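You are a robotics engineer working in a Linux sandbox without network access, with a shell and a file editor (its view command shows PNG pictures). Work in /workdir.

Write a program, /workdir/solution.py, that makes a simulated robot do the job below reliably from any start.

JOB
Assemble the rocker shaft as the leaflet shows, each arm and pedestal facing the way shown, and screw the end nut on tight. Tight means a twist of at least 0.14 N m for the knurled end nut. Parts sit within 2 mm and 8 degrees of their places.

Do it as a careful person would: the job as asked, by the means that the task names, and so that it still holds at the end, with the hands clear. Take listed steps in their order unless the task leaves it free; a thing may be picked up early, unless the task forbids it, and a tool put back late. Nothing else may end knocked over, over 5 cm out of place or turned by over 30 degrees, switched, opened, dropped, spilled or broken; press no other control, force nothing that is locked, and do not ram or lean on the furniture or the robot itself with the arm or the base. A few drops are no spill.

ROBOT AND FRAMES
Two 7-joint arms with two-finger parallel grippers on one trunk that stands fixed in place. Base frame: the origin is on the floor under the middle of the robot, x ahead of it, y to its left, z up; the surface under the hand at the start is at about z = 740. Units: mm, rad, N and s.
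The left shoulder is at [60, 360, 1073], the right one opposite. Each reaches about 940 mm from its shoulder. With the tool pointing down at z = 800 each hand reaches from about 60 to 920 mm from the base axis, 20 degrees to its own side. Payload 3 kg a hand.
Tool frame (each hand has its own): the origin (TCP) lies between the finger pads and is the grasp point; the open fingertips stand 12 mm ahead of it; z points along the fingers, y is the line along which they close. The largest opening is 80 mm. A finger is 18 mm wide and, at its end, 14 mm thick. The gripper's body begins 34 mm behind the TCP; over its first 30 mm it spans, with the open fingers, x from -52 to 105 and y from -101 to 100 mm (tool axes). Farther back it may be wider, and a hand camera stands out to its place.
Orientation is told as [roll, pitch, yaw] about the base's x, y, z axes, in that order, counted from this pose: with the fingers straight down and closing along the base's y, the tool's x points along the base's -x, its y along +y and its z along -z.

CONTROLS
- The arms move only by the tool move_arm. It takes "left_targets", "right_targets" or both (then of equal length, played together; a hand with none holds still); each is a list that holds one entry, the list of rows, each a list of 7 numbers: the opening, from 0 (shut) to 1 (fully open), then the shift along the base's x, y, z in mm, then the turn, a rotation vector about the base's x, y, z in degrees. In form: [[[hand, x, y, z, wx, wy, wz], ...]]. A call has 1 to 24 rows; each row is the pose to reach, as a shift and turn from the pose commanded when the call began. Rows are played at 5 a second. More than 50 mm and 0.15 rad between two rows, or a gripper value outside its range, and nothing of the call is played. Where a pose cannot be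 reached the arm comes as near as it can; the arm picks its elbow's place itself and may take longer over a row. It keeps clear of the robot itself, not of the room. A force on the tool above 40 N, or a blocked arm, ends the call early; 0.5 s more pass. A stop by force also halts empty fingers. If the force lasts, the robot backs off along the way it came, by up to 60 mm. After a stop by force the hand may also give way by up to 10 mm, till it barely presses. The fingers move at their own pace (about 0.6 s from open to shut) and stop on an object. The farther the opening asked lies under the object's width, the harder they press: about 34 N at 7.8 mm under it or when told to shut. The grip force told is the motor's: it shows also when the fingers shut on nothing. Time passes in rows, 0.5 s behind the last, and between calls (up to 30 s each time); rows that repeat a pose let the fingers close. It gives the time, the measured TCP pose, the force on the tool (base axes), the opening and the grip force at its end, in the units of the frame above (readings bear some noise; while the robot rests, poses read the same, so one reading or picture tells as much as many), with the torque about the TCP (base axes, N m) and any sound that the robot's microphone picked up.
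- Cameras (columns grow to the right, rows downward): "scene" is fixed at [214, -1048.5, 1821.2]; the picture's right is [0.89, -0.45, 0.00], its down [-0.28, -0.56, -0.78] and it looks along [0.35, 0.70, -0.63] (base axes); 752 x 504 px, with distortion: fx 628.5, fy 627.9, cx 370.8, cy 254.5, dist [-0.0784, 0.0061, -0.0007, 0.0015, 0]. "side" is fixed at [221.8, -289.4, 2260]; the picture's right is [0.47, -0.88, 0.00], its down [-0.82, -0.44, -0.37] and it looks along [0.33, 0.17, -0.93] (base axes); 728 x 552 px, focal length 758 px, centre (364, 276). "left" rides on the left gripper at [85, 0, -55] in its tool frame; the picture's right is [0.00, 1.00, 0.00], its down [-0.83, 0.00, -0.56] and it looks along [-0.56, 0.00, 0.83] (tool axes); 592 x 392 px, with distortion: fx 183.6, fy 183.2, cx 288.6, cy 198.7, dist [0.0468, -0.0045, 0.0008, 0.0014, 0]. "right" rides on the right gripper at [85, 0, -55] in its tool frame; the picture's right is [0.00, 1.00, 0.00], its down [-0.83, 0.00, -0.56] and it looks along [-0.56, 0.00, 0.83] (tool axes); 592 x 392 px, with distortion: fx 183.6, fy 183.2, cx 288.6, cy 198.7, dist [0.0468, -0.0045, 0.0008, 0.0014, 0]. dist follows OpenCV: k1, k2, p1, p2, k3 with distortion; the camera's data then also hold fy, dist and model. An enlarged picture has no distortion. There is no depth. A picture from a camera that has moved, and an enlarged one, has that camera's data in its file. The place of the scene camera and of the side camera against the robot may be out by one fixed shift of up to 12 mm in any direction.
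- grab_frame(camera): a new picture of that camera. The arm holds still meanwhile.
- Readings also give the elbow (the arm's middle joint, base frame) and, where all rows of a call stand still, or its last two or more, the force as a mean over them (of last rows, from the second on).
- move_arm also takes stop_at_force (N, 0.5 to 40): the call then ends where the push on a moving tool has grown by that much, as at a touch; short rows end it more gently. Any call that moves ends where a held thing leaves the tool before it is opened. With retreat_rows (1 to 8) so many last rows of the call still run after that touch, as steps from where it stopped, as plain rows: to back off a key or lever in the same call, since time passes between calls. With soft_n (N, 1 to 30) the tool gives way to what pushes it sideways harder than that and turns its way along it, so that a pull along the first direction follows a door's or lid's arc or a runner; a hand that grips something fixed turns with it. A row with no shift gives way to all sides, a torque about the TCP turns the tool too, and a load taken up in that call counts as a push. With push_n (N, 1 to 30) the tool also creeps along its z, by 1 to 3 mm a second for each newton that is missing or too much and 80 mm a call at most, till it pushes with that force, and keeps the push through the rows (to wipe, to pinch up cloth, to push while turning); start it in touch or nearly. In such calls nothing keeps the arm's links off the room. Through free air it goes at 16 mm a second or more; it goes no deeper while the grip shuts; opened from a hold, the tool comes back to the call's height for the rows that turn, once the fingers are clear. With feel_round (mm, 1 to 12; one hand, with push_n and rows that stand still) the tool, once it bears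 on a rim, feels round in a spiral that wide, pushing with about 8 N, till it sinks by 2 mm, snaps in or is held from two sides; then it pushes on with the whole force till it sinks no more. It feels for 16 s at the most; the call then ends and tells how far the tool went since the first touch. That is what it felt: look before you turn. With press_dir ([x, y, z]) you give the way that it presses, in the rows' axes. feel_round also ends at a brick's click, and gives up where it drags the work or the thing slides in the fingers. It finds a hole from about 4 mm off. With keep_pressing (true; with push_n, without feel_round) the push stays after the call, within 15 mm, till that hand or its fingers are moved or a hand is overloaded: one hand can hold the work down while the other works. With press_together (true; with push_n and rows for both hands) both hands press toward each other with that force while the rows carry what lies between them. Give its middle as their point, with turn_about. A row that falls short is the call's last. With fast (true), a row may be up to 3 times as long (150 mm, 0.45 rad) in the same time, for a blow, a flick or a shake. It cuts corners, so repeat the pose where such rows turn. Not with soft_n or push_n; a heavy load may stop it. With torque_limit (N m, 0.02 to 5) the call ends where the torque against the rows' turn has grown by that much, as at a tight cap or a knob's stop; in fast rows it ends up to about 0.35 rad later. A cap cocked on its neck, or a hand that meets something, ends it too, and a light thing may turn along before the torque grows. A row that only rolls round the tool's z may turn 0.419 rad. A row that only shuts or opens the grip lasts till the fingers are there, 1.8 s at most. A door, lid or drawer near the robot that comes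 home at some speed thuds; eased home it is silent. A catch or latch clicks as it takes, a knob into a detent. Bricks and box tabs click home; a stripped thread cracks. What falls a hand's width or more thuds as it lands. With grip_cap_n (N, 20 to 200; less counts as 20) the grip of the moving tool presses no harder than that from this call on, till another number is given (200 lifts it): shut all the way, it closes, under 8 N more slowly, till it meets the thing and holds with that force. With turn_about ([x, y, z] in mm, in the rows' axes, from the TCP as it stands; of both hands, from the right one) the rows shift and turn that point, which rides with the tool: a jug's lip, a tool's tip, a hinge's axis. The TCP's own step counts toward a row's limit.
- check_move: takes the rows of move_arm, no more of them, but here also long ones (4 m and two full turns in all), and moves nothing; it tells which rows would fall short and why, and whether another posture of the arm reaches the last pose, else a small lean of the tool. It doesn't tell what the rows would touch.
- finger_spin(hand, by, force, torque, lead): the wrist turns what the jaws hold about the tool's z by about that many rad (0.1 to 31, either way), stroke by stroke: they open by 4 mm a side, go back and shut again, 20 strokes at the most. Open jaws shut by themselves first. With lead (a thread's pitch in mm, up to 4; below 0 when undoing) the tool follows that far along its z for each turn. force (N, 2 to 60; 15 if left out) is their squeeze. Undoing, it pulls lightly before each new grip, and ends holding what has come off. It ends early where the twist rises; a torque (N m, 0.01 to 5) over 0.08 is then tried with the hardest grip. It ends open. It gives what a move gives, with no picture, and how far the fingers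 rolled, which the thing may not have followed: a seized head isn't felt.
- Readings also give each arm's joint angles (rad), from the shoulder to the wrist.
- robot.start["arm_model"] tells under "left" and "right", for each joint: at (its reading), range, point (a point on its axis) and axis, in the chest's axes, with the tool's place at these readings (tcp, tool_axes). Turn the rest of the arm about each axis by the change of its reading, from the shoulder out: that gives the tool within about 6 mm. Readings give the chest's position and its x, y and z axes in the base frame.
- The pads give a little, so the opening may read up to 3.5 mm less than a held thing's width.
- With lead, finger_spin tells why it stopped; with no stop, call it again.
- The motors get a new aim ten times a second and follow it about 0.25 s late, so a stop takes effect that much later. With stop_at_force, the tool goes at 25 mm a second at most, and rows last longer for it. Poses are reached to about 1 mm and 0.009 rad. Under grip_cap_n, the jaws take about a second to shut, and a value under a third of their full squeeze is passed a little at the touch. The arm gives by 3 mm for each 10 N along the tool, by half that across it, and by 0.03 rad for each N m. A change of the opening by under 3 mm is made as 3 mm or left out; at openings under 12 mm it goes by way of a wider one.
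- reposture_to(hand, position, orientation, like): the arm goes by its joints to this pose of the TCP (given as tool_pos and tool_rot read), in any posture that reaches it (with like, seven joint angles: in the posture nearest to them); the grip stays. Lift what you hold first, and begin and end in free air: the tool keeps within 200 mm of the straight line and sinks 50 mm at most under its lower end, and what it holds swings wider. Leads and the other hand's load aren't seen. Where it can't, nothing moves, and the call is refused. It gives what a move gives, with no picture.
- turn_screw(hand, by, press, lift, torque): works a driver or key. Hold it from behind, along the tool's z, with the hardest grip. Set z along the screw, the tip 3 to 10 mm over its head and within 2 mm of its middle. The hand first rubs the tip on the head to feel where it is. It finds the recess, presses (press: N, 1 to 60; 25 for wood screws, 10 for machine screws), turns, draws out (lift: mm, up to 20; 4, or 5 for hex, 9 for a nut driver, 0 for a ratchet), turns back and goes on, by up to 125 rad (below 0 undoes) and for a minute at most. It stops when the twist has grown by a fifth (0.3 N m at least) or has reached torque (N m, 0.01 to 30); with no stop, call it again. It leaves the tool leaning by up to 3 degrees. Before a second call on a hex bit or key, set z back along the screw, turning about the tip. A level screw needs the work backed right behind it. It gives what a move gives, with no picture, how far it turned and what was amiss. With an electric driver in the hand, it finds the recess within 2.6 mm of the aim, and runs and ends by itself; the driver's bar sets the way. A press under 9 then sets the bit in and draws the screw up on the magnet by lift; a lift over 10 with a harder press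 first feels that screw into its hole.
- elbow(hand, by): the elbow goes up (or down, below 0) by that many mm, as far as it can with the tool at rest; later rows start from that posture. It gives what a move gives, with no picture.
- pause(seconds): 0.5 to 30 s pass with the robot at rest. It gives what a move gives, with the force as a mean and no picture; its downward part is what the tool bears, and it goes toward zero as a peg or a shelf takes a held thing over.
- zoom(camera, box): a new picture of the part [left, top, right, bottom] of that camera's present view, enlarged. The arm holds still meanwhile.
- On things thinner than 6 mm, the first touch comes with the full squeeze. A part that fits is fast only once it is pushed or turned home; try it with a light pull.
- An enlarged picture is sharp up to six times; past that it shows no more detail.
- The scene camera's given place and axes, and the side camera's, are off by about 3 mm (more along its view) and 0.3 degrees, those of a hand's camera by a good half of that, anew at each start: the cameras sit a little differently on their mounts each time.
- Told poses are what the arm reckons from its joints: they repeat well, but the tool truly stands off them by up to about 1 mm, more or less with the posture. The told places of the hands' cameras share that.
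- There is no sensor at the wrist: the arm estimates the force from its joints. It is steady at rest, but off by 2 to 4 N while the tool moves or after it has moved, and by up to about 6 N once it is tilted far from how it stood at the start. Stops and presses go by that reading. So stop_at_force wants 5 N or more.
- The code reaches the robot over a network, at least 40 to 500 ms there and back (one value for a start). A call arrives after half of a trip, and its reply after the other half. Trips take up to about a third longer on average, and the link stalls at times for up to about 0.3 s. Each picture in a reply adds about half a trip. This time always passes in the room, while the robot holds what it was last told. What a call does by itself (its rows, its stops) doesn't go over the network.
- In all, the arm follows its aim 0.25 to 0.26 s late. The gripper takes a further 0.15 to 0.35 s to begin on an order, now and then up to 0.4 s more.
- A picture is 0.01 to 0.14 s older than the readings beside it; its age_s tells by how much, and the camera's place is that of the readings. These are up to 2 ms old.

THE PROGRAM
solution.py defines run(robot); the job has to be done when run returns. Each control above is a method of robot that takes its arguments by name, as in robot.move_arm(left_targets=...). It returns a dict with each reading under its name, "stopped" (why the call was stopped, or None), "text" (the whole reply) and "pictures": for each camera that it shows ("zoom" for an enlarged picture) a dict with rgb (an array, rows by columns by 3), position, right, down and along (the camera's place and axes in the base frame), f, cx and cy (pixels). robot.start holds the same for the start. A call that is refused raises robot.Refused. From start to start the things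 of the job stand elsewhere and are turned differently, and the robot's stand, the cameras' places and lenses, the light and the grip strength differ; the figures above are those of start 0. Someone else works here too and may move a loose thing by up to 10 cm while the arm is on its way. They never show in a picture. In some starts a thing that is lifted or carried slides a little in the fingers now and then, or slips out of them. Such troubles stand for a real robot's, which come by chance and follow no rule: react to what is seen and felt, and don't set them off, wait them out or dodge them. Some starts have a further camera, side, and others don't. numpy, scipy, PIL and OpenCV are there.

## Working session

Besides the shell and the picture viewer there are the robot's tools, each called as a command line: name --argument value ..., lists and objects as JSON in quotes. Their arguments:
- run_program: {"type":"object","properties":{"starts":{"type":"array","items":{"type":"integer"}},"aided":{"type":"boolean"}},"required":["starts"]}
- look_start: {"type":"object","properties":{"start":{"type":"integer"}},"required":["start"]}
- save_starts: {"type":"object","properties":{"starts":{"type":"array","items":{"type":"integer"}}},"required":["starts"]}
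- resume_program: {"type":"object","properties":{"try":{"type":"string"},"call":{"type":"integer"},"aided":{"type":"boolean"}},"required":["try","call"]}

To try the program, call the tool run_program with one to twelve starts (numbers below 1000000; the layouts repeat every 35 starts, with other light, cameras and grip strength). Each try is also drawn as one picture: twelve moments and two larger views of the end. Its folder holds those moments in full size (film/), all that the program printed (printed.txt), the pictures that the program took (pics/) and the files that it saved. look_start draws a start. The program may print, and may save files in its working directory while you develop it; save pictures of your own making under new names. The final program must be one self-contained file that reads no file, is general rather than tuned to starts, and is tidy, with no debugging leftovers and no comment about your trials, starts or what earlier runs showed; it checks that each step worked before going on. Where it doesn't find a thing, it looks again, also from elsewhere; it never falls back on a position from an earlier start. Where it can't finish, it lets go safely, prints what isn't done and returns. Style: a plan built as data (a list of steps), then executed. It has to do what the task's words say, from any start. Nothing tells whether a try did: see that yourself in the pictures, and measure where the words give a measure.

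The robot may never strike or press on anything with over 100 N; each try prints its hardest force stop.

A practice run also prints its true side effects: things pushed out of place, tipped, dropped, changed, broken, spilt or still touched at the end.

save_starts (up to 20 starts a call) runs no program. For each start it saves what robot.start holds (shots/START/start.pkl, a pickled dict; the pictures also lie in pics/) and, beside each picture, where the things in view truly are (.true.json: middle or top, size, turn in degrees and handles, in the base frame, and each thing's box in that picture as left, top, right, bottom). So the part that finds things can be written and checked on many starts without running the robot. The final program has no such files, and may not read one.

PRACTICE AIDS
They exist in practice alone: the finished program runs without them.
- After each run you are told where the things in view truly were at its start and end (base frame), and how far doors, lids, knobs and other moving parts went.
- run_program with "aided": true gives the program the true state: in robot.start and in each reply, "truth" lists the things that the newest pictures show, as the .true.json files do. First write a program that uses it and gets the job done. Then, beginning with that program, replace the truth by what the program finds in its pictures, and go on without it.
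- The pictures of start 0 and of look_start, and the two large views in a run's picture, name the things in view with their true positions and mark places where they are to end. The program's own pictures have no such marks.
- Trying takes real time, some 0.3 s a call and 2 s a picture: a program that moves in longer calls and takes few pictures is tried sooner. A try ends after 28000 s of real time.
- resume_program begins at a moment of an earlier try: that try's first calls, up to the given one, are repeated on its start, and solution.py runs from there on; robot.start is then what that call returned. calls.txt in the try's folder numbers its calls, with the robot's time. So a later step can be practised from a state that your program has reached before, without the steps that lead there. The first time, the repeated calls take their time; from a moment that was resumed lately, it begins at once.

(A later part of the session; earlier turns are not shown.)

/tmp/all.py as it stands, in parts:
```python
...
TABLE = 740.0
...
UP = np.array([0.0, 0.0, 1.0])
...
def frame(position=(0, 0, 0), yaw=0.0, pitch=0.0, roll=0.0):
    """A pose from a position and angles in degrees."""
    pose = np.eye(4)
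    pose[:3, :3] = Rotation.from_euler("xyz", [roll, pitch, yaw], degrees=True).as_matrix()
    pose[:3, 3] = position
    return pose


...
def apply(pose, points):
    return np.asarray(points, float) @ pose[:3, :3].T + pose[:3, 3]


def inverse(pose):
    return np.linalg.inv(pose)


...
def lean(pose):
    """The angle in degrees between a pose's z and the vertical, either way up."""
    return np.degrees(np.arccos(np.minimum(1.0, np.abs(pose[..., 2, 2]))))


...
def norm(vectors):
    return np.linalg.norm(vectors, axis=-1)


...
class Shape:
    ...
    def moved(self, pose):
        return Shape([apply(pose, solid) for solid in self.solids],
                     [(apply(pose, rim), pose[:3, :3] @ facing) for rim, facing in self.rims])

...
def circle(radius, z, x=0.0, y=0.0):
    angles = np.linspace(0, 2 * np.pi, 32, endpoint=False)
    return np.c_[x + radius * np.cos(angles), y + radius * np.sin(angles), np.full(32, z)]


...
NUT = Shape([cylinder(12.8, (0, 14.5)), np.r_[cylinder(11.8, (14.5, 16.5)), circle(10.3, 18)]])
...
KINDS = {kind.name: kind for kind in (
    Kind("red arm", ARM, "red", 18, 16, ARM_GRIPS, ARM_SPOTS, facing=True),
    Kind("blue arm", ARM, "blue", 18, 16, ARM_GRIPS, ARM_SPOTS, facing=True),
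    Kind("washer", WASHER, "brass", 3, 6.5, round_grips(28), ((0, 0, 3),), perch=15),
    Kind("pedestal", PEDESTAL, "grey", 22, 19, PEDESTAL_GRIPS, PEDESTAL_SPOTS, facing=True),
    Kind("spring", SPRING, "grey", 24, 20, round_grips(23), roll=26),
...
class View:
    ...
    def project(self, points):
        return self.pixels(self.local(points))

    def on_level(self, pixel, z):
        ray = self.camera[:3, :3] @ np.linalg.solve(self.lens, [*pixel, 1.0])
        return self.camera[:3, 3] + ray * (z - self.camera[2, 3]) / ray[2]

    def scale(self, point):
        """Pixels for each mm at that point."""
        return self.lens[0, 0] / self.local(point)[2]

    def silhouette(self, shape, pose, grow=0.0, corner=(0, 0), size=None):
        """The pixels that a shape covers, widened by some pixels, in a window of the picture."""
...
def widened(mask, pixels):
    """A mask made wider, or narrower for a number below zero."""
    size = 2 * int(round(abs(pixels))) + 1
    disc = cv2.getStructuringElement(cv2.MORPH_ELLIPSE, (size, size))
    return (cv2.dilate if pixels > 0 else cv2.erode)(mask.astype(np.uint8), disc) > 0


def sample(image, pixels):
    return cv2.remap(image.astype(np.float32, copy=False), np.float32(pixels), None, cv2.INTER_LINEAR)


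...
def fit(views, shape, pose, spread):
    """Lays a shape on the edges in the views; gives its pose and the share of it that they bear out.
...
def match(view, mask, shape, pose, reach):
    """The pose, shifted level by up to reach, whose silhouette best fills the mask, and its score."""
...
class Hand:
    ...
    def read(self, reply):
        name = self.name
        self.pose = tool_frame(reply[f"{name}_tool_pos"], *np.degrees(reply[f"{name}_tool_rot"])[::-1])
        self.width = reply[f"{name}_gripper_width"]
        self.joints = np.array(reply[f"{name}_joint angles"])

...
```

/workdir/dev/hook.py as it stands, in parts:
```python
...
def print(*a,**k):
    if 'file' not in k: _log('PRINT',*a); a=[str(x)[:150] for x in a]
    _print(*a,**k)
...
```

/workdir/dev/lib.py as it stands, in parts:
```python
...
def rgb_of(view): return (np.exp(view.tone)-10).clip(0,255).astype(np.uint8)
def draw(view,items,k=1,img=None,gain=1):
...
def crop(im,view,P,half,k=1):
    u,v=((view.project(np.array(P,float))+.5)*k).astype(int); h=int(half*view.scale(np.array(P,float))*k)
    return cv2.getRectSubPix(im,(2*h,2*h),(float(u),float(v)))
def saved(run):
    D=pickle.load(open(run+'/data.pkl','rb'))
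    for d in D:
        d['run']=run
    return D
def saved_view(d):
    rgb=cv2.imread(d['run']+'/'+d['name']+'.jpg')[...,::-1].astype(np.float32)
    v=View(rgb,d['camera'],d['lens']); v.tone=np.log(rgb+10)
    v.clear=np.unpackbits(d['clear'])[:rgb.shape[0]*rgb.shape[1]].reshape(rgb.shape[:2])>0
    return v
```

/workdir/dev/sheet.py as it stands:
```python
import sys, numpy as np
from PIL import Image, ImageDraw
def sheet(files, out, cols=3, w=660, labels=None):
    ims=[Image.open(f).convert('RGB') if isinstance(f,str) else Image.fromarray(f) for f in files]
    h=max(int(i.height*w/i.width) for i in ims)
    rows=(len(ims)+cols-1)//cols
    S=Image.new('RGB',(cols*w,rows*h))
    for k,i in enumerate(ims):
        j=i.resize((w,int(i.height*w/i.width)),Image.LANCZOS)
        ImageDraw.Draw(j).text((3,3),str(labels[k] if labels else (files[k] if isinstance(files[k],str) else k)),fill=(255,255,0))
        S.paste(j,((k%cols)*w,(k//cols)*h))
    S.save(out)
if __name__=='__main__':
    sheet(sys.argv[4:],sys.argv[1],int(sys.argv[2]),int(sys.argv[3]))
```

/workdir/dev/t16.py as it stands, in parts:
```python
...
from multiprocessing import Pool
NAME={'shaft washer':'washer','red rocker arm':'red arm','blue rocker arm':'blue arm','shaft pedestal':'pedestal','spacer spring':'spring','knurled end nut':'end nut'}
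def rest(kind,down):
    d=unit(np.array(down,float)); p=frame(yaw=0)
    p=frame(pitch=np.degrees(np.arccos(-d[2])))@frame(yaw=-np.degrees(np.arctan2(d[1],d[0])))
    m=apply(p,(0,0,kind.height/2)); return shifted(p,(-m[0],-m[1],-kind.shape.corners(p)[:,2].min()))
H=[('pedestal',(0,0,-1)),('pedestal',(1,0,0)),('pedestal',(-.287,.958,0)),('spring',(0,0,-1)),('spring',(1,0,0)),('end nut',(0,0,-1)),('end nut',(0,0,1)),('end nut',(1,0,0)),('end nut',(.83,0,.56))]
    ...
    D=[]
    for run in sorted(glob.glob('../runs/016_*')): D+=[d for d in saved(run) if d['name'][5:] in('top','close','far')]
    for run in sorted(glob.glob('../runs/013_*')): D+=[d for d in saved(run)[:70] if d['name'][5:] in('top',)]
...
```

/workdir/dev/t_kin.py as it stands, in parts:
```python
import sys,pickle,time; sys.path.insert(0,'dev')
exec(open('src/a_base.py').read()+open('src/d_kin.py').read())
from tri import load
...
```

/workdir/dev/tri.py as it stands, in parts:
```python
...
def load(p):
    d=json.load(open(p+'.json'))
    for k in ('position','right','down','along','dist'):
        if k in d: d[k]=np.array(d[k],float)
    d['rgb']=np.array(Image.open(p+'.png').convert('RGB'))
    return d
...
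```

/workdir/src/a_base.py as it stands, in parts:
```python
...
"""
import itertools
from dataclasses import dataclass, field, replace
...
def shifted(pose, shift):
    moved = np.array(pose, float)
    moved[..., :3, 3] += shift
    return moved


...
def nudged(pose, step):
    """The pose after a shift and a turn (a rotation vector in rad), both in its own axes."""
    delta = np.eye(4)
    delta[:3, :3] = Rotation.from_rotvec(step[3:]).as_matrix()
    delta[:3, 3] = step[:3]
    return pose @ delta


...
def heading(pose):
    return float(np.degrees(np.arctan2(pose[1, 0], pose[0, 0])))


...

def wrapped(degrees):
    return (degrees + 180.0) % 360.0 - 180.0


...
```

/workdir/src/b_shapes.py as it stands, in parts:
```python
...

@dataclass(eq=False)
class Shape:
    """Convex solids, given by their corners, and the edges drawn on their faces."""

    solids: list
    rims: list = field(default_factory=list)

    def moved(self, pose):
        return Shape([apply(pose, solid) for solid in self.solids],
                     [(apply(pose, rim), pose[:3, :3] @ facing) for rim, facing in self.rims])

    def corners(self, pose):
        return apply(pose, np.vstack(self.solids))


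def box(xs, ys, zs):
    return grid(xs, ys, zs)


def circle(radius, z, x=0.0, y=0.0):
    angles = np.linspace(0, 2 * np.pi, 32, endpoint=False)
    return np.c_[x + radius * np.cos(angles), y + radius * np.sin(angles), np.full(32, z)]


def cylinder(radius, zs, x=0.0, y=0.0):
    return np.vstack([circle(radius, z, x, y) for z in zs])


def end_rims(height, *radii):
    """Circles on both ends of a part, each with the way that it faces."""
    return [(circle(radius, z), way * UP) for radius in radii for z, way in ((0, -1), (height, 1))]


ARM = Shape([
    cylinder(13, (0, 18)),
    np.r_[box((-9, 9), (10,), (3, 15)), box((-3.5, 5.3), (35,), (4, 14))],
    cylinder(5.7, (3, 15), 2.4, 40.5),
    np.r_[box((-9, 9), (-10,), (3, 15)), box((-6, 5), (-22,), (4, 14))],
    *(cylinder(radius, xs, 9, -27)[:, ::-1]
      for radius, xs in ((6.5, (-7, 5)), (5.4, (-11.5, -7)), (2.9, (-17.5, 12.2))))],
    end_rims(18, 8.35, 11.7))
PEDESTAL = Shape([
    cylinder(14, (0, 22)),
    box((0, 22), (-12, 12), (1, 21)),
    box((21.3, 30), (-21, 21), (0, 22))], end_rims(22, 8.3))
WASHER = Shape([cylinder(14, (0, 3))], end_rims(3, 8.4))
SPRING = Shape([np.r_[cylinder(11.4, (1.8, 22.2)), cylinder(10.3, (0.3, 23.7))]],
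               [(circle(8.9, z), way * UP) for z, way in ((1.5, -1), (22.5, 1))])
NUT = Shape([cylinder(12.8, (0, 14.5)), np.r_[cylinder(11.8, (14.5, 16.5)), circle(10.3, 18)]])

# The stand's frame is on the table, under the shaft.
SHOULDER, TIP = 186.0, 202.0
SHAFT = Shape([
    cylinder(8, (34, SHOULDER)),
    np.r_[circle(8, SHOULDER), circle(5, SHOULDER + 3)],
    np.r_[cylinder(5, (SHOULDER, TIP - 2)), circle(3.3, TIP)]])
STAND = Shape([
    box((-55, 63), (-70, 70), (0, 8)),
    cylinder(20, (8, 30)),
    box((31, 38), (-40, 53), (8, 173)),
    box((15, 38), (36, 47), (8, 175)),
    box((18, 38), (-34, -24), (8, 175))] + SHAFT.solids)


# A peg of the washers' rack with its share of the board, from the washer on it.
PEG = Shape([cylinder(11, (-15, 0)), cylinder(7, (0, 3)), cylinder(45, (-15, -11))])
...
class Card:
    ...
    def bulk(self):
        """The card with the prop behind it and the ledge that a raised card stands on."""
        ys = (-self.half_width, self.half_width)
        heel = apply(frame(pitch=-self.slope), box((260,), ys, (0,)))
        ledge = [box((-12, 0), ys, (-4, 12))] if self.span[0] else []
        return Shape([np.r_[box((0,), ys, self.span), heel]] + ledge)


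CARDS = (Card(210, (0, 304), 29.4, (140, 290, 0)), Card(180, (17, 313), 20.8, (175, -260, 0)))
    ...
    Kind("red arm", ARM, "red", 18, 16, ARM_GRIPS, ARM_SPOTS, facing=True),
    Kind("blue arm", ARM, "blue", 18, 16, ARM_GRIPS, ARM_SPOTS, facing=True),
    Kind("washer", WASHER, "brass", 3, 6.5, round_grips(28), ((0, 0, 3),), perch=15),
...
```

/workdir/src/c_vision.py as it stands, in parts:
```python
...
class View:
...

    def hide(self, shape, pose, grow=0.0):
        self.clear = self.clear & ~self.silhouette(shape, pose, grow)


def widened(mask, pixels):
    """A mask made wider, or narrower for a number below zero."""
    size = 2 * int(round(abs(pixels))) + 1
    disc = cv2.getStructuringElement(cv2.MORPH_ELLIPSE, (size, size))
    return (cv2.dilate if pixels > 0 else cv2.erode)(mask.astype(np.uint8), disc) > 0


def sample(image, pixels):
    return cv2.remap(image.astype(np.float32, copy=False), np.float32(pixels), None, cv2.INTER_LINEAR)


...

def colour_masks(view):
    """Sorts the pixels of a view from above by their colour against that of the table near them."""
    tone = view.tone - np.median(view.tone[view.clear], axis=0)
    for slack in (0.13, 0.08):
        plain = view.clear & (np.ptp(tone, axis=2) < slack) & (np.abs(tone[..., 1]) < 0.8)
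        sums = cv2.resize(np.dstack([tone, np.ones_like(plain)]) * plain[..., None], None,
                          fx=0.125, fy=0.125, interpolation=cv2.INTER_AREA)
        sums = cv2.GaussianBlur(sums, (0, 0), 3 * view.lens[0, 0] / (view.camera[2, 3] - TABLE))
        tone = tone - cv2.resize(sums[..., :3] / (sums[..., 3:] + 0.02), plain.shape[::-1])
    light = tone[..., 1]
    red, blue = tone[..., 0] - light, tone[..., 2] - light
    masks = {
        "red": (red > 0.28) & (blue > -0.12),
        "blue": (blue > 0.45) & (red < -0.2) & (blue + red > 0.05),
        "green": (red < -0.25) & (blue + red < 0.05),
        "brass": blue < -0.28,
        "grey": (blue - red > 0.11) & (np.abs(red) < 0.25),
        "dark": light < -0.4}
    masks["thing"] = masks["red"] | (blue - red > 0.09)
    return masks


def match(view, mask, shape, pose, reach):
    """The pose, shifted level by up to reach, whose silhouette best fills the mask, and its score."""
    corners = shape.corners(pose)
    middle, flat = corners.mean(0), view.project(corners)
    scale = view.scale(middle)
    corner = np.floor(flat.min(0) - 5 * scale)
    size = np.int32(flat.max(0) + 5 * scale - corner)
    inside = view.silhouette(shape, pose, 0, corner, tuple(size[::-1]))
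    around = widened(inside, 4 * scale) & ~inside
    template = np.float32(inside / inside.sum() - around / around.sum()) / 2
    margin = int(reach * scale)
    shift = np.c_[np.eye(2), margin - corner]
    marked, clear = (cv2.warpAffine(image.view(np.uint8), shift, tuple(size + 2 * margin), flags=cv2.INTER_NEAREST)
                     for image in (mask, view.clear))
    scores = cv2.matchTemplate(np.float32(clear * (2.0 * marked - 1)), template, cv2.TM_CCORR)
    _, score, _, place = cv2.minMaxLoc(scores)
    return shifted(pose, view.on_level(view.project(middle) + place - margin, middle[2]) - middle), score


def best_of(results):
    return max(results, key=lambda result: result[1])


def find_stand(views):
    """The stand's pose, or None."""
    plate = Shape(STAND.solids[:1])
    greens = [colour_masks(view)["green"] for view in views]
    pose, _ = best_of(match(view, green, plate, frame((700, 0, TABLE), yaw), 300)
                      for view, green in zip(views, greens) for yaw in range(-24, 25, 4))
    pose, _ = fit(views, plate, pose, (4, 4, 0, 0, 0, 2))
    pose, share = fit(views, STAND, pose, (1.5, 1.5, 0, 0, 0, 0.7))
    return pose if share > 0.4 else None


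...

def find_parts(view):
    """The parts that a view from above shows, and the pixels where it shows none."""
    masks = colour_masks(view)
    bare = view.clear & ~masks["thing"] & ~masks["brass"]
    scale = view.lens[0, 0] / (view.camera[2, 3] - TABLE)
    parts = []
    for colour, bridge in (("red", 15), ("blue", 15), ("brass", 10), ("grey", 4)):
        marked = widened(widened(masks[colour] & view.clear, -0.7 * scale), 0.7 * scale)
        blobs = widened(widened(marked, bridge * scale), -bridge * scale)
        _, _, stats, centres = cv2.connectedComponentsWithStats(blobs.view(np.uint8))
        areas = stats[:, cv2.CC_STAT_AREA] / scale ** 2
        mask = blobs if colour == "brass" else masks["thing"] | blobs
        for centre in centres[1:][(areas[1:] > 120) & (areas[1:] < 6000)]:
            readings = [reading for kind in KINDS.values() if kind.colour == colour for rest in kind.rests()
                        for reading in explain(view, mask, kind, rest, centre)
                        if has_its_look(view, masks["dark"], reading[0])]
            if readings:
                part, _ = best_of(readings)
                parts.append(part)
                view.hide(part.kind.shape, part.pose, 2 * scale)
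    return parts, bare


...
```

View /tmp/a.png

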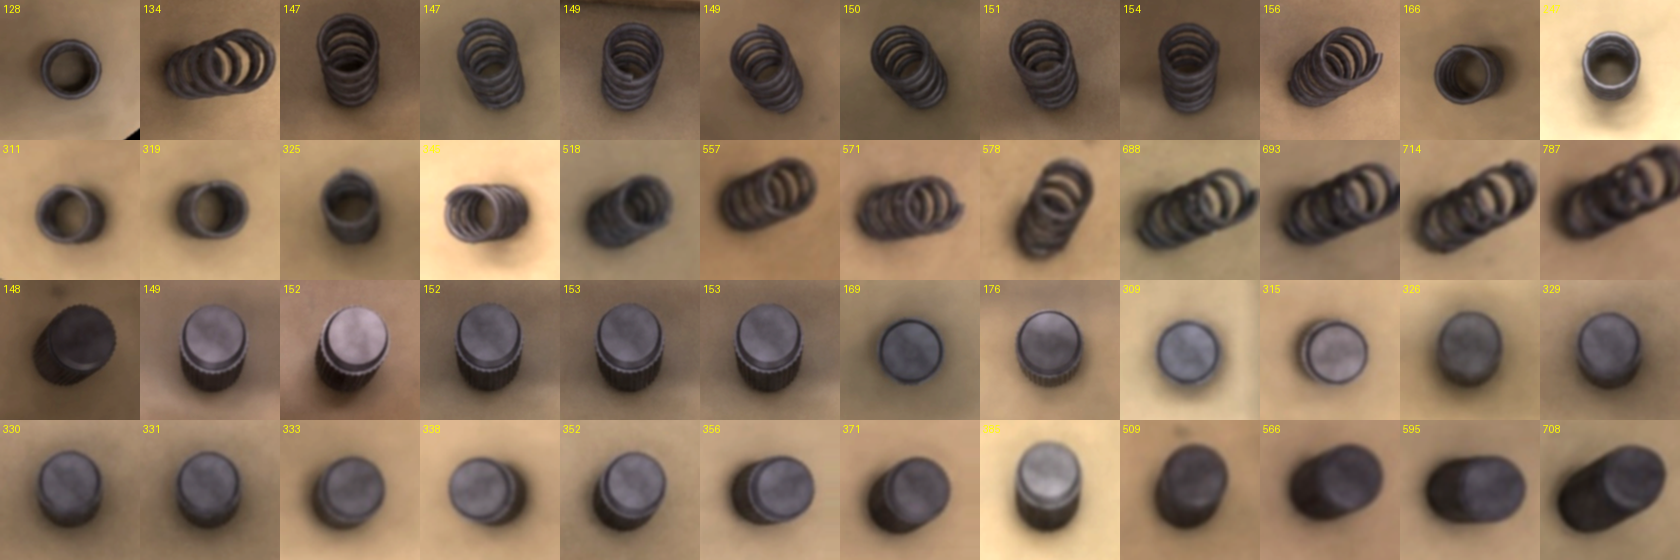

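```bash
cd /workdir/dev; cat > t17.py <<'E'
from t16 import *
def hyp(r):
    v,m=r['view'],r['masks']; out=[]
    rel=v.tone[...,1]-np.median(v.tone[...,1][~m['thing']&~m['dark']&v.clear])
    mask=m['thing']|(rel<-0.65)
    sc=v.scale(r['P']); mask=widened(widened(mask,3*sc),-3*sc)
    pix=v.project(r['P']+(2,-2,0))
    for k,down in H:
        kind=KINDS[k]; R=rest(kind,down); middle=apply(R,(0,0,kind.height/2)); place=v.on_level(pix,TABLE+middle[2])-middle
        turns=range(0,360,12) if kind.facing or lean(R)>10 else (0,)
        ms=sorted([match(v,mask,kind.shape,frame(place,y)@R,14) for y in turns],key=lambda x:-x[1])[:3]
        best=None
        for pose,filled in ms:
            sh=kind.shape.moved(R); p,share=fit([v],sh,pose@inverse(R),(2,2,0,0,0,5*(len(turns)>1))); p=p@R
            if best is None or share+filled>best[0]+best[1]: best=(share,filled,p)
        share,filled,p=best
        ins=v.silhouette(kind.shape,p,-2.5*sc)&v.clear
        g=v.tone.mean(2); band=cv2.GaussianBlur(g,(0,0),0.5*sc)-cv2.GaussianBlur(g,(0,0),1.5*sc)
        hue=v.tone[...,2]-v.tone[...,0]; hb=cv2.GaussianBlur(hue,(0,0),0.5*sc)-cv2.GaussianBlur(hue,(0,0),2*sc)
        top=np.vstack([circle(a,kind.height-1) for a in (2,4,6,8,9.5)])
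        out.append(dict(share=share,filled=filled,pose=p,light=np.median(rel[ins]),rough=np.median(np.abs(band[ins])),hue=np.median(np.abs(hb[ins])),solid=(m['thing']|(rel<-.65))[ins].mean(),
            top=sample(v.tone,v.project(apply(p,top))[None])[0].std(0).mean(),err=norm(apply(p,(0,0,kind.height/2))[:2]-r['P'][:2])))
    return out
def cls(r):
    t=r['tilt']; k=r['kind']
    if k=='pedestal': return 0 if t in(0,180) else (1 if r['P'][2]>760 else 2) if t==90 else -1
    if k=='spring': return 3 if t in(0,180) else 4
    return {0:5,180:6,90:7}.get(t,8)
if __name__=='__main__':
    NUT.rims[:]=[(circle(5,0),-UP),(circle(10.3,18),UP),(circle(12.3,0),-UP)]
    R=pickle.load(open('/tmp/grey.pkl','rb'))
    with Pool(2) as p: O=p.map(hyp,R)
    pickle.dump([(cls(r),r['dist'],r['run'],r['name'],o) for r,o in zip(R,O)],open('/tmp/hyp.pkl','wb'))
    for near in (1,0):
      for c in range(9):
        S=[o for r,o in zip(R,O) if cls(r)==c and (r['dist']<400)==near]
        if S:
            print('near' if near else 'far ',H[c][0][:4],c,len(S),*['%s %.3f/%.3f/%.3f'%(f,*np.percentile([o[c][f] for o in S],(0,50,100))) for f in('light','rough','hue','solid')],'top %.2f/%.2f/%.2f'%tuple(np.percentile([o[5]['top'] for o in S],(0,50,100))))
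            print('      share',np.median([[h['share'] for h in o] for o in S],0).round(2),'fill',np.median([[h['filled'] for h in o] for o in S],0).round(2))
E
time OMP_NUM_THREADS=1 python3 t17.py
```

```text
near pede 0 83 light 0.046/0.290/0.476 rough 0.026/0.037/0.061 hue 0.009/0.013/0.026 solid 0.746/0.939/1.000 top 0.11/0.48/0.79
      share [0.86 0.55 0.55 0.53 0.58 0.56 0.53 0.62 0.64] fill [0.85 0.6  0.66 0.48 0.56 0.52 0.53 0.56 0.59]
near pede 1 3 light 0.130/0.180/0.402 rough 0.029/0.030/0.031 hue 0.010/0.011/0.011 solid 0.946/0.969/0.999 top 0.07/0.08/0.26
      share [0.49 0.8  0.48 0.54 0.56 0.54 0.54 0.54 0.55] fill [0.76 0.93 0.64 0.47 0.57 0.48 0.5  0.54 0.62]
near pede 2 3 light 0.275/0.347/0.383 rough 0.023/0.026/0.026 hue 0.010/0.011/0.011 solid 0.919/0.929/0.977 top 0.08/0.08/0.14
      share [0.54 0.58 0.79 0.48 0.7  0.56 0.45 0.62 0.6 ] fill [0.63 0.64 0.87 0.51 0.63 0.53 0.55 0.54 0.59]
near spri 3 32 light -1.114/-0.861/-0.693 rough 0.035/0.061/0.110 hue 0.030/0.040/0.053 solid 0.757/0.987/1.000 top 0.21/0.27/0.39
      share [0.35 0.38 0.36 0.86 0.7  0.75 0.69 0.71 0.69] fill [0.38 0.49 0.49 0.94 0.87 0.89 0.88 0.83 0.85]
near spri 4 21 light -1.052/-0.866/-0.702 rough 0.056/0.075/0.100 hue 0.022/0.034/0.063 solid 0.852/0.986/0.999 top 0.20/0.26/0.33
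      share [0.38 0.42 0.41 0.7  0.65 0.65 0.64 0.69 0.68] fill [0.37 0.45 0.45 0.74 0.85 0.78 0.76 0.8  0.82]
near end  5 73 light -0.721/-0.445/0.055 rough 0.020/0.028/0.041 hue 0.008/0.011/0.016 solid 0.999/1.000/1.000 top 0.06/0.08/0.21
      share [0.37 0.41 0.38 0.65 0.7  0.85 0.78 0.73 0.65] fill [0.43 0.54 0.51 0.81 0.81 0.89 0.93 0.86 0.91]
near end  6 17 light -0.604/-0.423/-0.102 rough 0.035/0.049/0.083 hue 0.011/0.016/0.022 solid 1.000/1.000/1.000 top 0.26/0.73/0.99
      share [0.35 0.45 0.44 0.56 0.67 0.71 0.85 0.7  0.71] fill [0.45 0.56 0.51 0.77 0.81 0.86 0.89 0.82 0.89]
near end  8 5 light -0.954/-0.829/-0.777 rough 0.027/0.033/0.041 hue 0.016/0.021/0.022 solid 0.998/1.000/1.000 top 0.10/0.20/0.35
      share [0.46 0.45 0.43 0.7  0.75 0.7  0.68 0.75 0.77] fill [0.43 0.55 0.49 0.78 0.81 0.83 0.83 0.86 0.87]
far  pede 0 32 light 0.160/0.259/0.384 rough 0.020/0.031/0.044 hue 0.008/0.012/0.023 solid 0.708/0.963/1.000 top 0.08/0.37/0.55
      share [0.77 0.49 0.52 0.45 0.51 0.5  0.47 0.54 0.57] fill [0.88 0.6  0.68 0.47 0.55 0.51 0.52 0.54 0.56]
far  spri 3 13 light -0.920/-0.829/-0.777 rough 0.048/0.075/0.089 hue 0.027/0.033/0.035 solid 0.935/0.996/1.000 top 0.18/0.26/0.36
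      share [0.36 0.42 0.46 0.67 0.67 0.61 0.59 0.61 0.59] fill [0.41 0.52 0.59 0.91 0.89 0.83 0.83 0.84 0.72]
far  spri 4 2 light -0.875/-0.414/0.048 rough 0.002/0.032/0.063 hue 0.002/0.013/0.025 solid 0.000/0.494/0.988 top 0.00/0.13/0.25
      share [0.28 0.19 0.41 0.29 0.34 0.31 0.63 0.59 0.33] fill [0.2  0.23 0.25 0.39 0.47 0.44 0.44 0.45 0.46]
far  end  5 14 light -1.001/-0.817/-0.549 rough 0.018/0.020/0.030 hue 0.014/0.017/0.024 solid 1.000/1.000/1.000 top 0.06/0.07/0.08
      share [0.29 0.38 0.41 0.5  0.56 0.75 0.78 0.75 0.66] fill [0.41 0.51 0.53 0.79 0.79 0.93 0.93 0.92 0.87]
real	2m43.478s
user	5m11.770s
sys	0m5.081s
```

```bash
cd /workdir; python3 - <<'E'
p='src/a_base.py'; s=open(p).read()
s=s.replace('''def wrapped(degrees):''','''def tilt(pose):
    """The angle in degrees between a pose's z and straight up."""
    return float(np.degrees(np.arccos(np.clip(pose[2, 2], -1, 1))))


def wrapped(degrees):''')
open(p,'w').write(s)

p='src/b_shapes.py'; s=open(p).read()
s=s.replace('''NUT = Shape([cylinder(12.8, (0, 14.5)), np.r_[cylinder(11.8, (14.5, 16.5)), circle(10.3, 18)]])''',
'''NUT = Shape([cylinder(12.8, (0, 14.5)), np.r_[cylinder(11.8, (14.5, 16.5)), circle(10.3, 18)]],
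            [(circle(5, 0), -UP), (circle(12.3, 0), -UP), (circle(10.3, 18), UP)])''')
a=s.index("# The stand's frame is on the table"); b=s.index("# A peg of the washers'")
s=s[:a]+'''# The stand's frame is on the table, under the shaft.
PLATE_TOP, FIRST_SEAT, SHOULDER, TIP = 8.0, 34.0, 186.0, 202.0
PLATE = Shape([box((-55, 63), (-70, 70), (0, PLATE_TOP))])
SHAFT = Shape([
    cylinder(8, (FIRST_SEAT, SHOULDER)),
    np.r_[circle(8, SHOULDER), circle(5, SHOULDER + 3)],
    np.r_[cylinder(5, (SHOULDER, TIP - 2)), circle(3.3, TIP)]])
TOWER = Shape([
    cylinder(20, (PLATE_TOP, 30)),
    box((31, 38), (-40, 53), (PLATE_TOP, 173)),
    box((15, 38), (36, 47), (PLATE_TOP, 175)),
    box((18, 38), (-34, -24), (PLATE_TOP, 175))] + SHAFT.solids)
STAND = Shape(PLATE.solids + TOWER.solids)

'''+s[b:]
a=s.index("@dataclass(eq=False)\nclass Kind:")
s=s[:a]+'''@dataclass(eq=False)
class Kind:
    """A kind of part."""

    name: str
    shape: Shape
    colour: str
    height: float
    hold: float             # how far behind its middle the TCP takes it
    grips: list             # ways to grip it: the jaws' turn, their middle's x, its width there, their skew
    spots: tuple = ()       # where on its top a fingertip can slide it about
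    sides: tuple = ()       # how else it can lie: which way is down, in its own frame
    roll: float = 14.0      # by how much the jaws may lean sideways when they only move it aside
    facing: bool = False    # whether its turn on the shaft matters
    two_faced: bool = False  # whether it is the same either way up
    perch: float = 0.0      # how high above the table it is kept

    def middle(self, pose):
        return apply(pose, (0, 0, self.height / 2))

    def resting(self, pose):
        """The pose, shifted so that the part lies on z = 0 with its middle over the origin."""
        return shifted(pose, np.r_[-self.middle(pose)[:2], -self.shape.corners(pose)[:, 2].min()])

    def rests(self):
        """The ways that it can lie, beginning with how it is kept."""
        turns = [Rotation.align_vectors([-UP], [down])[0].as_rotvec() for down in (-UP, *self.sides)]
        rests = [self.resting(nudged(np.eye(4), np.r_[0, 0, 0, turn])) for turn in turns]
        return [frame((0, 0, self.perch))] * bool(self.perch) + rests

    def upset(self, pose):
        """By how many degrees it is from standing upright."""
        return lean(pose) if self.two_faced else tilt(pose)


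def round_grips(width):
    return [(turn, 0, width, 0) for turn in range(0, 360, 12)]


ARM_TRAITS = dict(
    grips=[(turn, 0, 26, skew) for turn in (-90, 90) for skew in range(-36, 37, 9)],
    spots=((0, 0, 18), (-1, -27, 15), (2.4, 40, 15)),
    sides=((0, 0, 1), (-1, 0.25, 0), (1, 0.125, 0)), facing=True)
PEDESTAL_TRAITS = dict(
    grips=[(turn, x, width, skew) for turn, x, width in ((0, 0, 28), (180, 0, 28), (-90, 8, 44), (90, 8, 44))
           for skew in range(-27, 28, 9)],
    spots=((0, 0, 22), (-10, 0, 22), (0, 10, 22), (0, -10, 22), (26, 16, 22), (26, -16, 22)),
    sides=((1, 0, 0), (-0.3, 1, 0)), facing=True, two_faced=True)
KINDS = {kind.name: kind for kind in (
    Kind("red arm", ARM, "red", 18, 7, **ARM_TRAITS),
    Kind("blue arm", ARM, "blue", 18, 7, **ARM_TRAITS),
    Kind("pedestal", PEDESTAL, "grey", 22, 8, **PEDESTAL_TRAITS),
    Kind("washer", WASHER, "brass", 3, 6.5, round_grips(28), ((0, 0, 3),), two_faced=True, perch=15),
    Kind("spring", SPRING, "grey", 24, 8, round_grips(23), sides=((1, 0, 0),), roll=26, two_faced=True),
    Kind("end nut", NUT, "grey", 18, 9, round_grips(26), ((0, 0, 18),), ((0, 0, 1), (1, 0, 0), (1, 0, 0.67))))}


@dataclass(eq=False)
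class Part:
    kind: Kind
    pose: np.ndarray

    def is_upright(self):
        return self.kind.upset(self.pose) < 20
'''
open(p,'w').write(s)

p='src/c_vision.py'; s=open(p).read()
s=s.replace('''    def hide(self, shape, pose, grow=0.0):
        self.clear = self.clear & ~self.silhouette(shape, pose, grow)
''','''    def hide(self, shape, pose, grow=0.0):
        self.clear = self.clear & ~self.silhouette(shape, pose, grow)

    def cut(self, window):
        """The part of the view within a slice of rows and one of columns."""
        piece = copy.copy(self)
        piece.tone, piece.clear, piece.lens = self.tone[window].copy(), self.clear[window], self.lens.copy()
        piece.lens[:2, 2] -= window[1].start, window[0].start
        return piece

    def table_scale(self):
        """Pixels for each mm on the table, in a view from above."""
        return self.lens[0, 0] / (self.camera[2, 3] - TABLE)
''')
a=s.index("def colour_masks(view):"); b=s.index("def match(")
s=s[:a]+'''def level_out(view):
    """Makes the tones of a view from above count from that of the table near each pixel."""
    tone = view.tone
    for slack in (0.13, 0.08):
        plain = view.clear & (np.ptp(tone, axis=2) < slack) & (np.abs(tone[..., 1]) < 0.9)
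        sums = cv2.resize(np.dstack([tone, np.ones_like(plain)]) * plain[..., None], None,
                          fx=0.125, fy=0.125, interpolation=cv2.INTER_AREA)
        sums = cv2.GaussianBlur(sums, (0, 0), 3 * view.table_scale())
        tone = tone - cv2.resize(sums[..., :3] / (sums[..., 3:] + 0.02), plain.shape[::-1])
    view.tone = tone


def colour_masks(view):
    """Sorts the pixels of a view, whose tones count from that of the table, by their colour."""
    light = view.tone[..., 1]
    red, blue = view.tone[..., 0] - light, view.tone[..., 2] - light
    masks = {
        "red": (red > 0.28) & (blue > -0.12),
        "blue": (blue > 0.45) & (red < -0.2) & (blue + red > 0.05),
        "green": (red < -0.25) & (blue + red < 0.05),
        "brass": blue < -0.28,
        "grey": (blue - red > 0.11) & (np.abs(red) < 0.25)}
    masks["thing"] = (masks["red"] | (blue - red > 0.09) | (light < -0.65)) & ~masks["green"]
    return masks


'''+s[b:]
s=s.replace('''    plate = Shape(STAND.solids[:1])
''','').replace("match(view, green, plate,","match(view, green, PLATE,").replace("fit(views, plate,","fit(views, PLATE,")
a=s.index("def find_parts(view):")
s=s[:a]+'''def find_parts(view, stand):
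    """The parts that a view from above shows, and the pixels where it shows none."""
    masks, scale, parts = colour_masks(view), view.table_scale(), []
    bare = view.clear & ~masks["thing"] & ~masks["brass"]
    for colour, bridge in (("red", 15), ("blue", 15), ("brass", 10), ("grey", 4)):
        marked = widened(widened(masks[colour] & view.clear, -0.7 * scale), 0.7 * scale)
        while marked.any():
            blobs = widened(widened(marked & view.clear, bridge * scale), -bridge * scale) | marked
            _, labels, stats, centres = cv2.connectedComponentsWithStats(blobs.view(np.uint8))
            largest = 1 + stats[1:, cv2.CC_STAT_AREA].argmax()
            area, centre = stats[largest, cv2.CC_STAT_AREA] / scale ** 2, centres[largest]
            if area < 120:
                break
            window = tuple(slice(max(0, int(at - 110 * scale)), int(at + 110 * scale)) for at in centre[::-1])
            mask = blobs if colour == "brass" else masks["thing"] | blobs
            floor = floor_at(view.on_level(centre, TABLE + 15), stand)
            part = area < 6000 and explain(view.cut(window), mask[window], colour, floor,
                                           centre - (window[1].start, window[0].start))
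            if part:
                parts.append(part)
                view.hide(part.kind.shape, part.pose, 2 * scale)
            marked &= view.clear if part and (marked & ~view.clear).any() else labels != largest
    return parts, bare


def floor_at(point, stand):
    """The height of what a part lies on at that point: the table, or the stand's plate."""
    local, corners = apply(inverse(stand), point)[:2], PLATE.solids[0][:, :2]
    return TABLE + PLATE_TOP * np.all((corners.min(0) < local) & (local < corners.max(0)))


def explain(view, mask, colour, floor, pixel):
    """The part of this colour that best explains the blob at a pixel; or None."""
    guesses = []
    for kind in (kind for kind in KINDS.values() if kind.colour == colour):
        for number, rest in enumerate(kind.rests()):
            shape, middle = kind.shape.moved(rest), kind.middle(rest)
            place = view.on_level(pixel, floor + middle[2]) - middle
            turns = range(0, 360, 12) if kind.facing or lean(rest) > 10 else (0,)
            matches = sorted((match(view, mask, shape, frame(place, yaw), 16) for yaw in turns), key=lambda m: -m[1])
            guesses += [(filled + 0.06 * (number == 0), kind, rest, pose, len(turns) > 1) for pose, filled in matches[:3]]
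    least, readings = max(0.5, max(guess[0] for guess in guesses) - 0.2), [(None, 1.05)]
    for filled, kind, rest, pose, turns in guesses:
        if filled > least:
            pose, share = fit([view], kind.shape.moved(rest), pose, (2, 2, 0, 0, 0, 5 * turns))
            part = Part(kind, pose @ rest)
            if share > 0.45:
                readings.append((part, filled + share + likeness(view, part)))
    return best_of(readings)[0]


def likeness(view, part):
    """A score that tells the grey parts apart: a pedestal is light, the table shows through the spring,
    and the nut is plain but for the bore at its lower end."""
    def vote(value, limit, doubt):
        return 0.15 * np.clip((value - limit) / doubt, -1, 1)

    shape, scale = part.kind.shape, view.table_scale()
    inside = view.silhouette(shape, part.pose, -2.5 * scale) & view.clear
    if part.kind.colour != "grey" or not inside.any():
        return 0.0
    light = np.median(view.tone[inside, 1])
    if shape is PEDESTAL:
        return 2 * vote(light, -0.2, 0.2)
    hue = view.tone[..., 2] - view.tone[..., 0]
    ripple = np.median(np.abs(cv2.GaussianBlur(hue, (0, 0), 0.5 * scale) - cv2.GaussianBlur(hue, (0, 0), 2 * scale))[inside])
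    if shape is SPRING:
        return vote(ripple, 0.024, 0.006) + 2 * min(0, vote(-light, 0.5, 0.2))
    sees_top = apply(inverse(part.pose), view.camera[:3, 3])[2] > 0
    bore, face = (sample(view.tone[..., 1], view.project(apply(part.pose, circle(radius, sees_top * part.kind.height)))[None]).mean()
                  for radius in (2.5, 8))
    return vote(-ripple, -0.024, 0.006) + min(0, vote(face - bore, 0.2, 0.1) * (-1 if sees_top else 1)) + 2 * min(0, vote(-light, -0.1, 0.1))
'''
open(p,'w').write(s)
p='src/a_base.py'; s=open(p).read(); s=s.replace("import itertools","import copy\nimport itertools"); open(p,'w').write(s)
E
cat > dev/t18.py <<'E'
from lib import *
from multiprocessing import Pool
import collections
NAME={'shaft washer':'washer','red rocker arm':'red arm','blue rocker arm':'blue arm','shaft pedestal':'pedestal','spacer spring':'spring','knurled end nut':'end nut'}
def prep(d):
    v=saved_view(d)
    if not d.get('levelled'):
        D=saved(d['run']); ref=saved_view(D[0 if d['camera'][1,3]>0 else 1]); ref.hide(STAND,d['stand'],4)
        for c,p in zip(CARDS,d['cards']): ref.hide(c.bulk(),p,4)
        v.hide(TOWER,d['stand'],3*v.table_scale())
        for c,p in zip(CARDS,d['cards']): v.hide(c.bulk(),p,3*v.table_scale())
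        for k,p in d['stack']: v.hide(KINDS[k].shape,p,3*v.table_scale())
        w=v.tone[v.clear&~v.silhouette(PLATE,d['stand'])]
        v.tone=v.tone-np.median(w,axis=0); level_out(v)
    return v
def work(d):
    v=prep(d); clear=v.clear.copy(); t0=time.time()
    parts,_=find_parts(v,d['stand']); out=[]; T=[]
    truth=d['truth']
    if d['name'][:4]=='v002': truth=saved(d['run'])[0]['truth']
    for t in truth:
        if t['name'] in NAME and all(norm(np.subtract(t['centre'],u['centre']))>3 for u in T): T.append(t)
    used=set()
    for t in T:
        P=np.array(t['centre']); k=NAME[t['name']]
        if P[2]>770: continue
        vis=sample(clear,v.project(circle(16,P[2],*P[:2]))[None]).mean(); dist=norm(P-v.camera[:3,3])
        c=lambda p:apply(p.pose,{'red arm':(-2.2,6.3,9),'blue arm':(-2.2,6.3,9),'pedestal':(8,0,11)}.get(p.kind.name,(0,0,p.kind.height/2)))
        near=[p for p in parts if norm(c(p)[:2]-P[:2])<20]
        if not near:
            if vis>0.95: out.append(('miss',k,t['tilt'],dist,P,None))
            continue
        p=min(near,key=lambda p:norm(c(p)[:2]-P[:2])); used.add(id(p)); tl=min(t['tilt'],180-t['tilt']) if KINDS[k].two_faced else t['tilt']
        r='kind' if p.kind.name!=k else 'rest' if abs(p.kind.upset(p.pose)-tl)>20 or abs(c(p)[2]-P[2])>4 else 'off' if norm(c(p)[:2]-P[:2])>6 else 'ok'
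        if r=='ok' and p.kind.facing and t['tilt']==0 and abs(wrapped(heading(p.pose)-t['yaw']-90))>6: r='yaw'
        out.append((r,k,t['tilt'],dist,P,p))
    for p in parts:
        if id(p) not in used: out.append(('false',p.kind.name,0,norm(p.pose[:3,3]-v.camera[:3,3]),p.kind.middle(p.pose),p))
    res=[]
    for r,k,tl,dist,P,p in out:
        im=None
        if r!='ok':
            raw=saved_view(d); raw.clear=clear; im=rgb_of(raw); im[~clear]//=2
            im=crop(draw(raw,[(p.kind.shape,p.pose)] if p else [],2,im,1.3),raw,P,50,2)
        res.append((r,k,tl,dist,d['run'][-3:]+d['name'][:4],im,p and (p.kind.name,round(p.kind.upset(p.pose)))))
    return res,time.time()-t0
if __name__=='__main__':
    D=[]
    for pat in sys.argv[1:]:
        for run in sorted(glob.glob('../runs/'+pat)): D+=[d for d in saved(run)[:55] if d['name'][5:] in('top','close','far')]
    with Pool(2) as p: O=p.map(work,D,1)
    R=sum((o[0] for o in O),[]); print(len(D),'views, mean time',np.mean([o[1] for o in O]))
    for near in(1,0): print('near' if near else 'far',dict(collections.Counter(r[0] for r in R if (r[3]<400)==near)))
    B=sorted([r for r in R if r[0]!='ok'],key=lambda r:r[3])
    pickle.dump(B,open('/tmp/bad.pkl','wb'))
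    B=B[:50]; sheet([r[5] for r in B],'/tmp/a.png',10,200,[f'{r[4]} {r[0]} {r[1]} t{r[2]}\nd{r[3]:.0f} {r[6]}' for r in B])
E
cd dev; time OMP_NUM_THREADS=1 python3 t18.py '016_*' '013_*63'
```

```text
248 views, mean time 2.4912425866050105
near {'ok': 436, 'false': 61, 'rest': 37, 'miss': 16, 'kind': 4, 'off': 1, 'yaw': 1}
far {'off': 10, 'ok': 336, 'rest': 9, 'kind': 6, 'false': 9, 'miss': 1}
real	5m29.943s
user	10m35.168s
sys	0m4.347s
```

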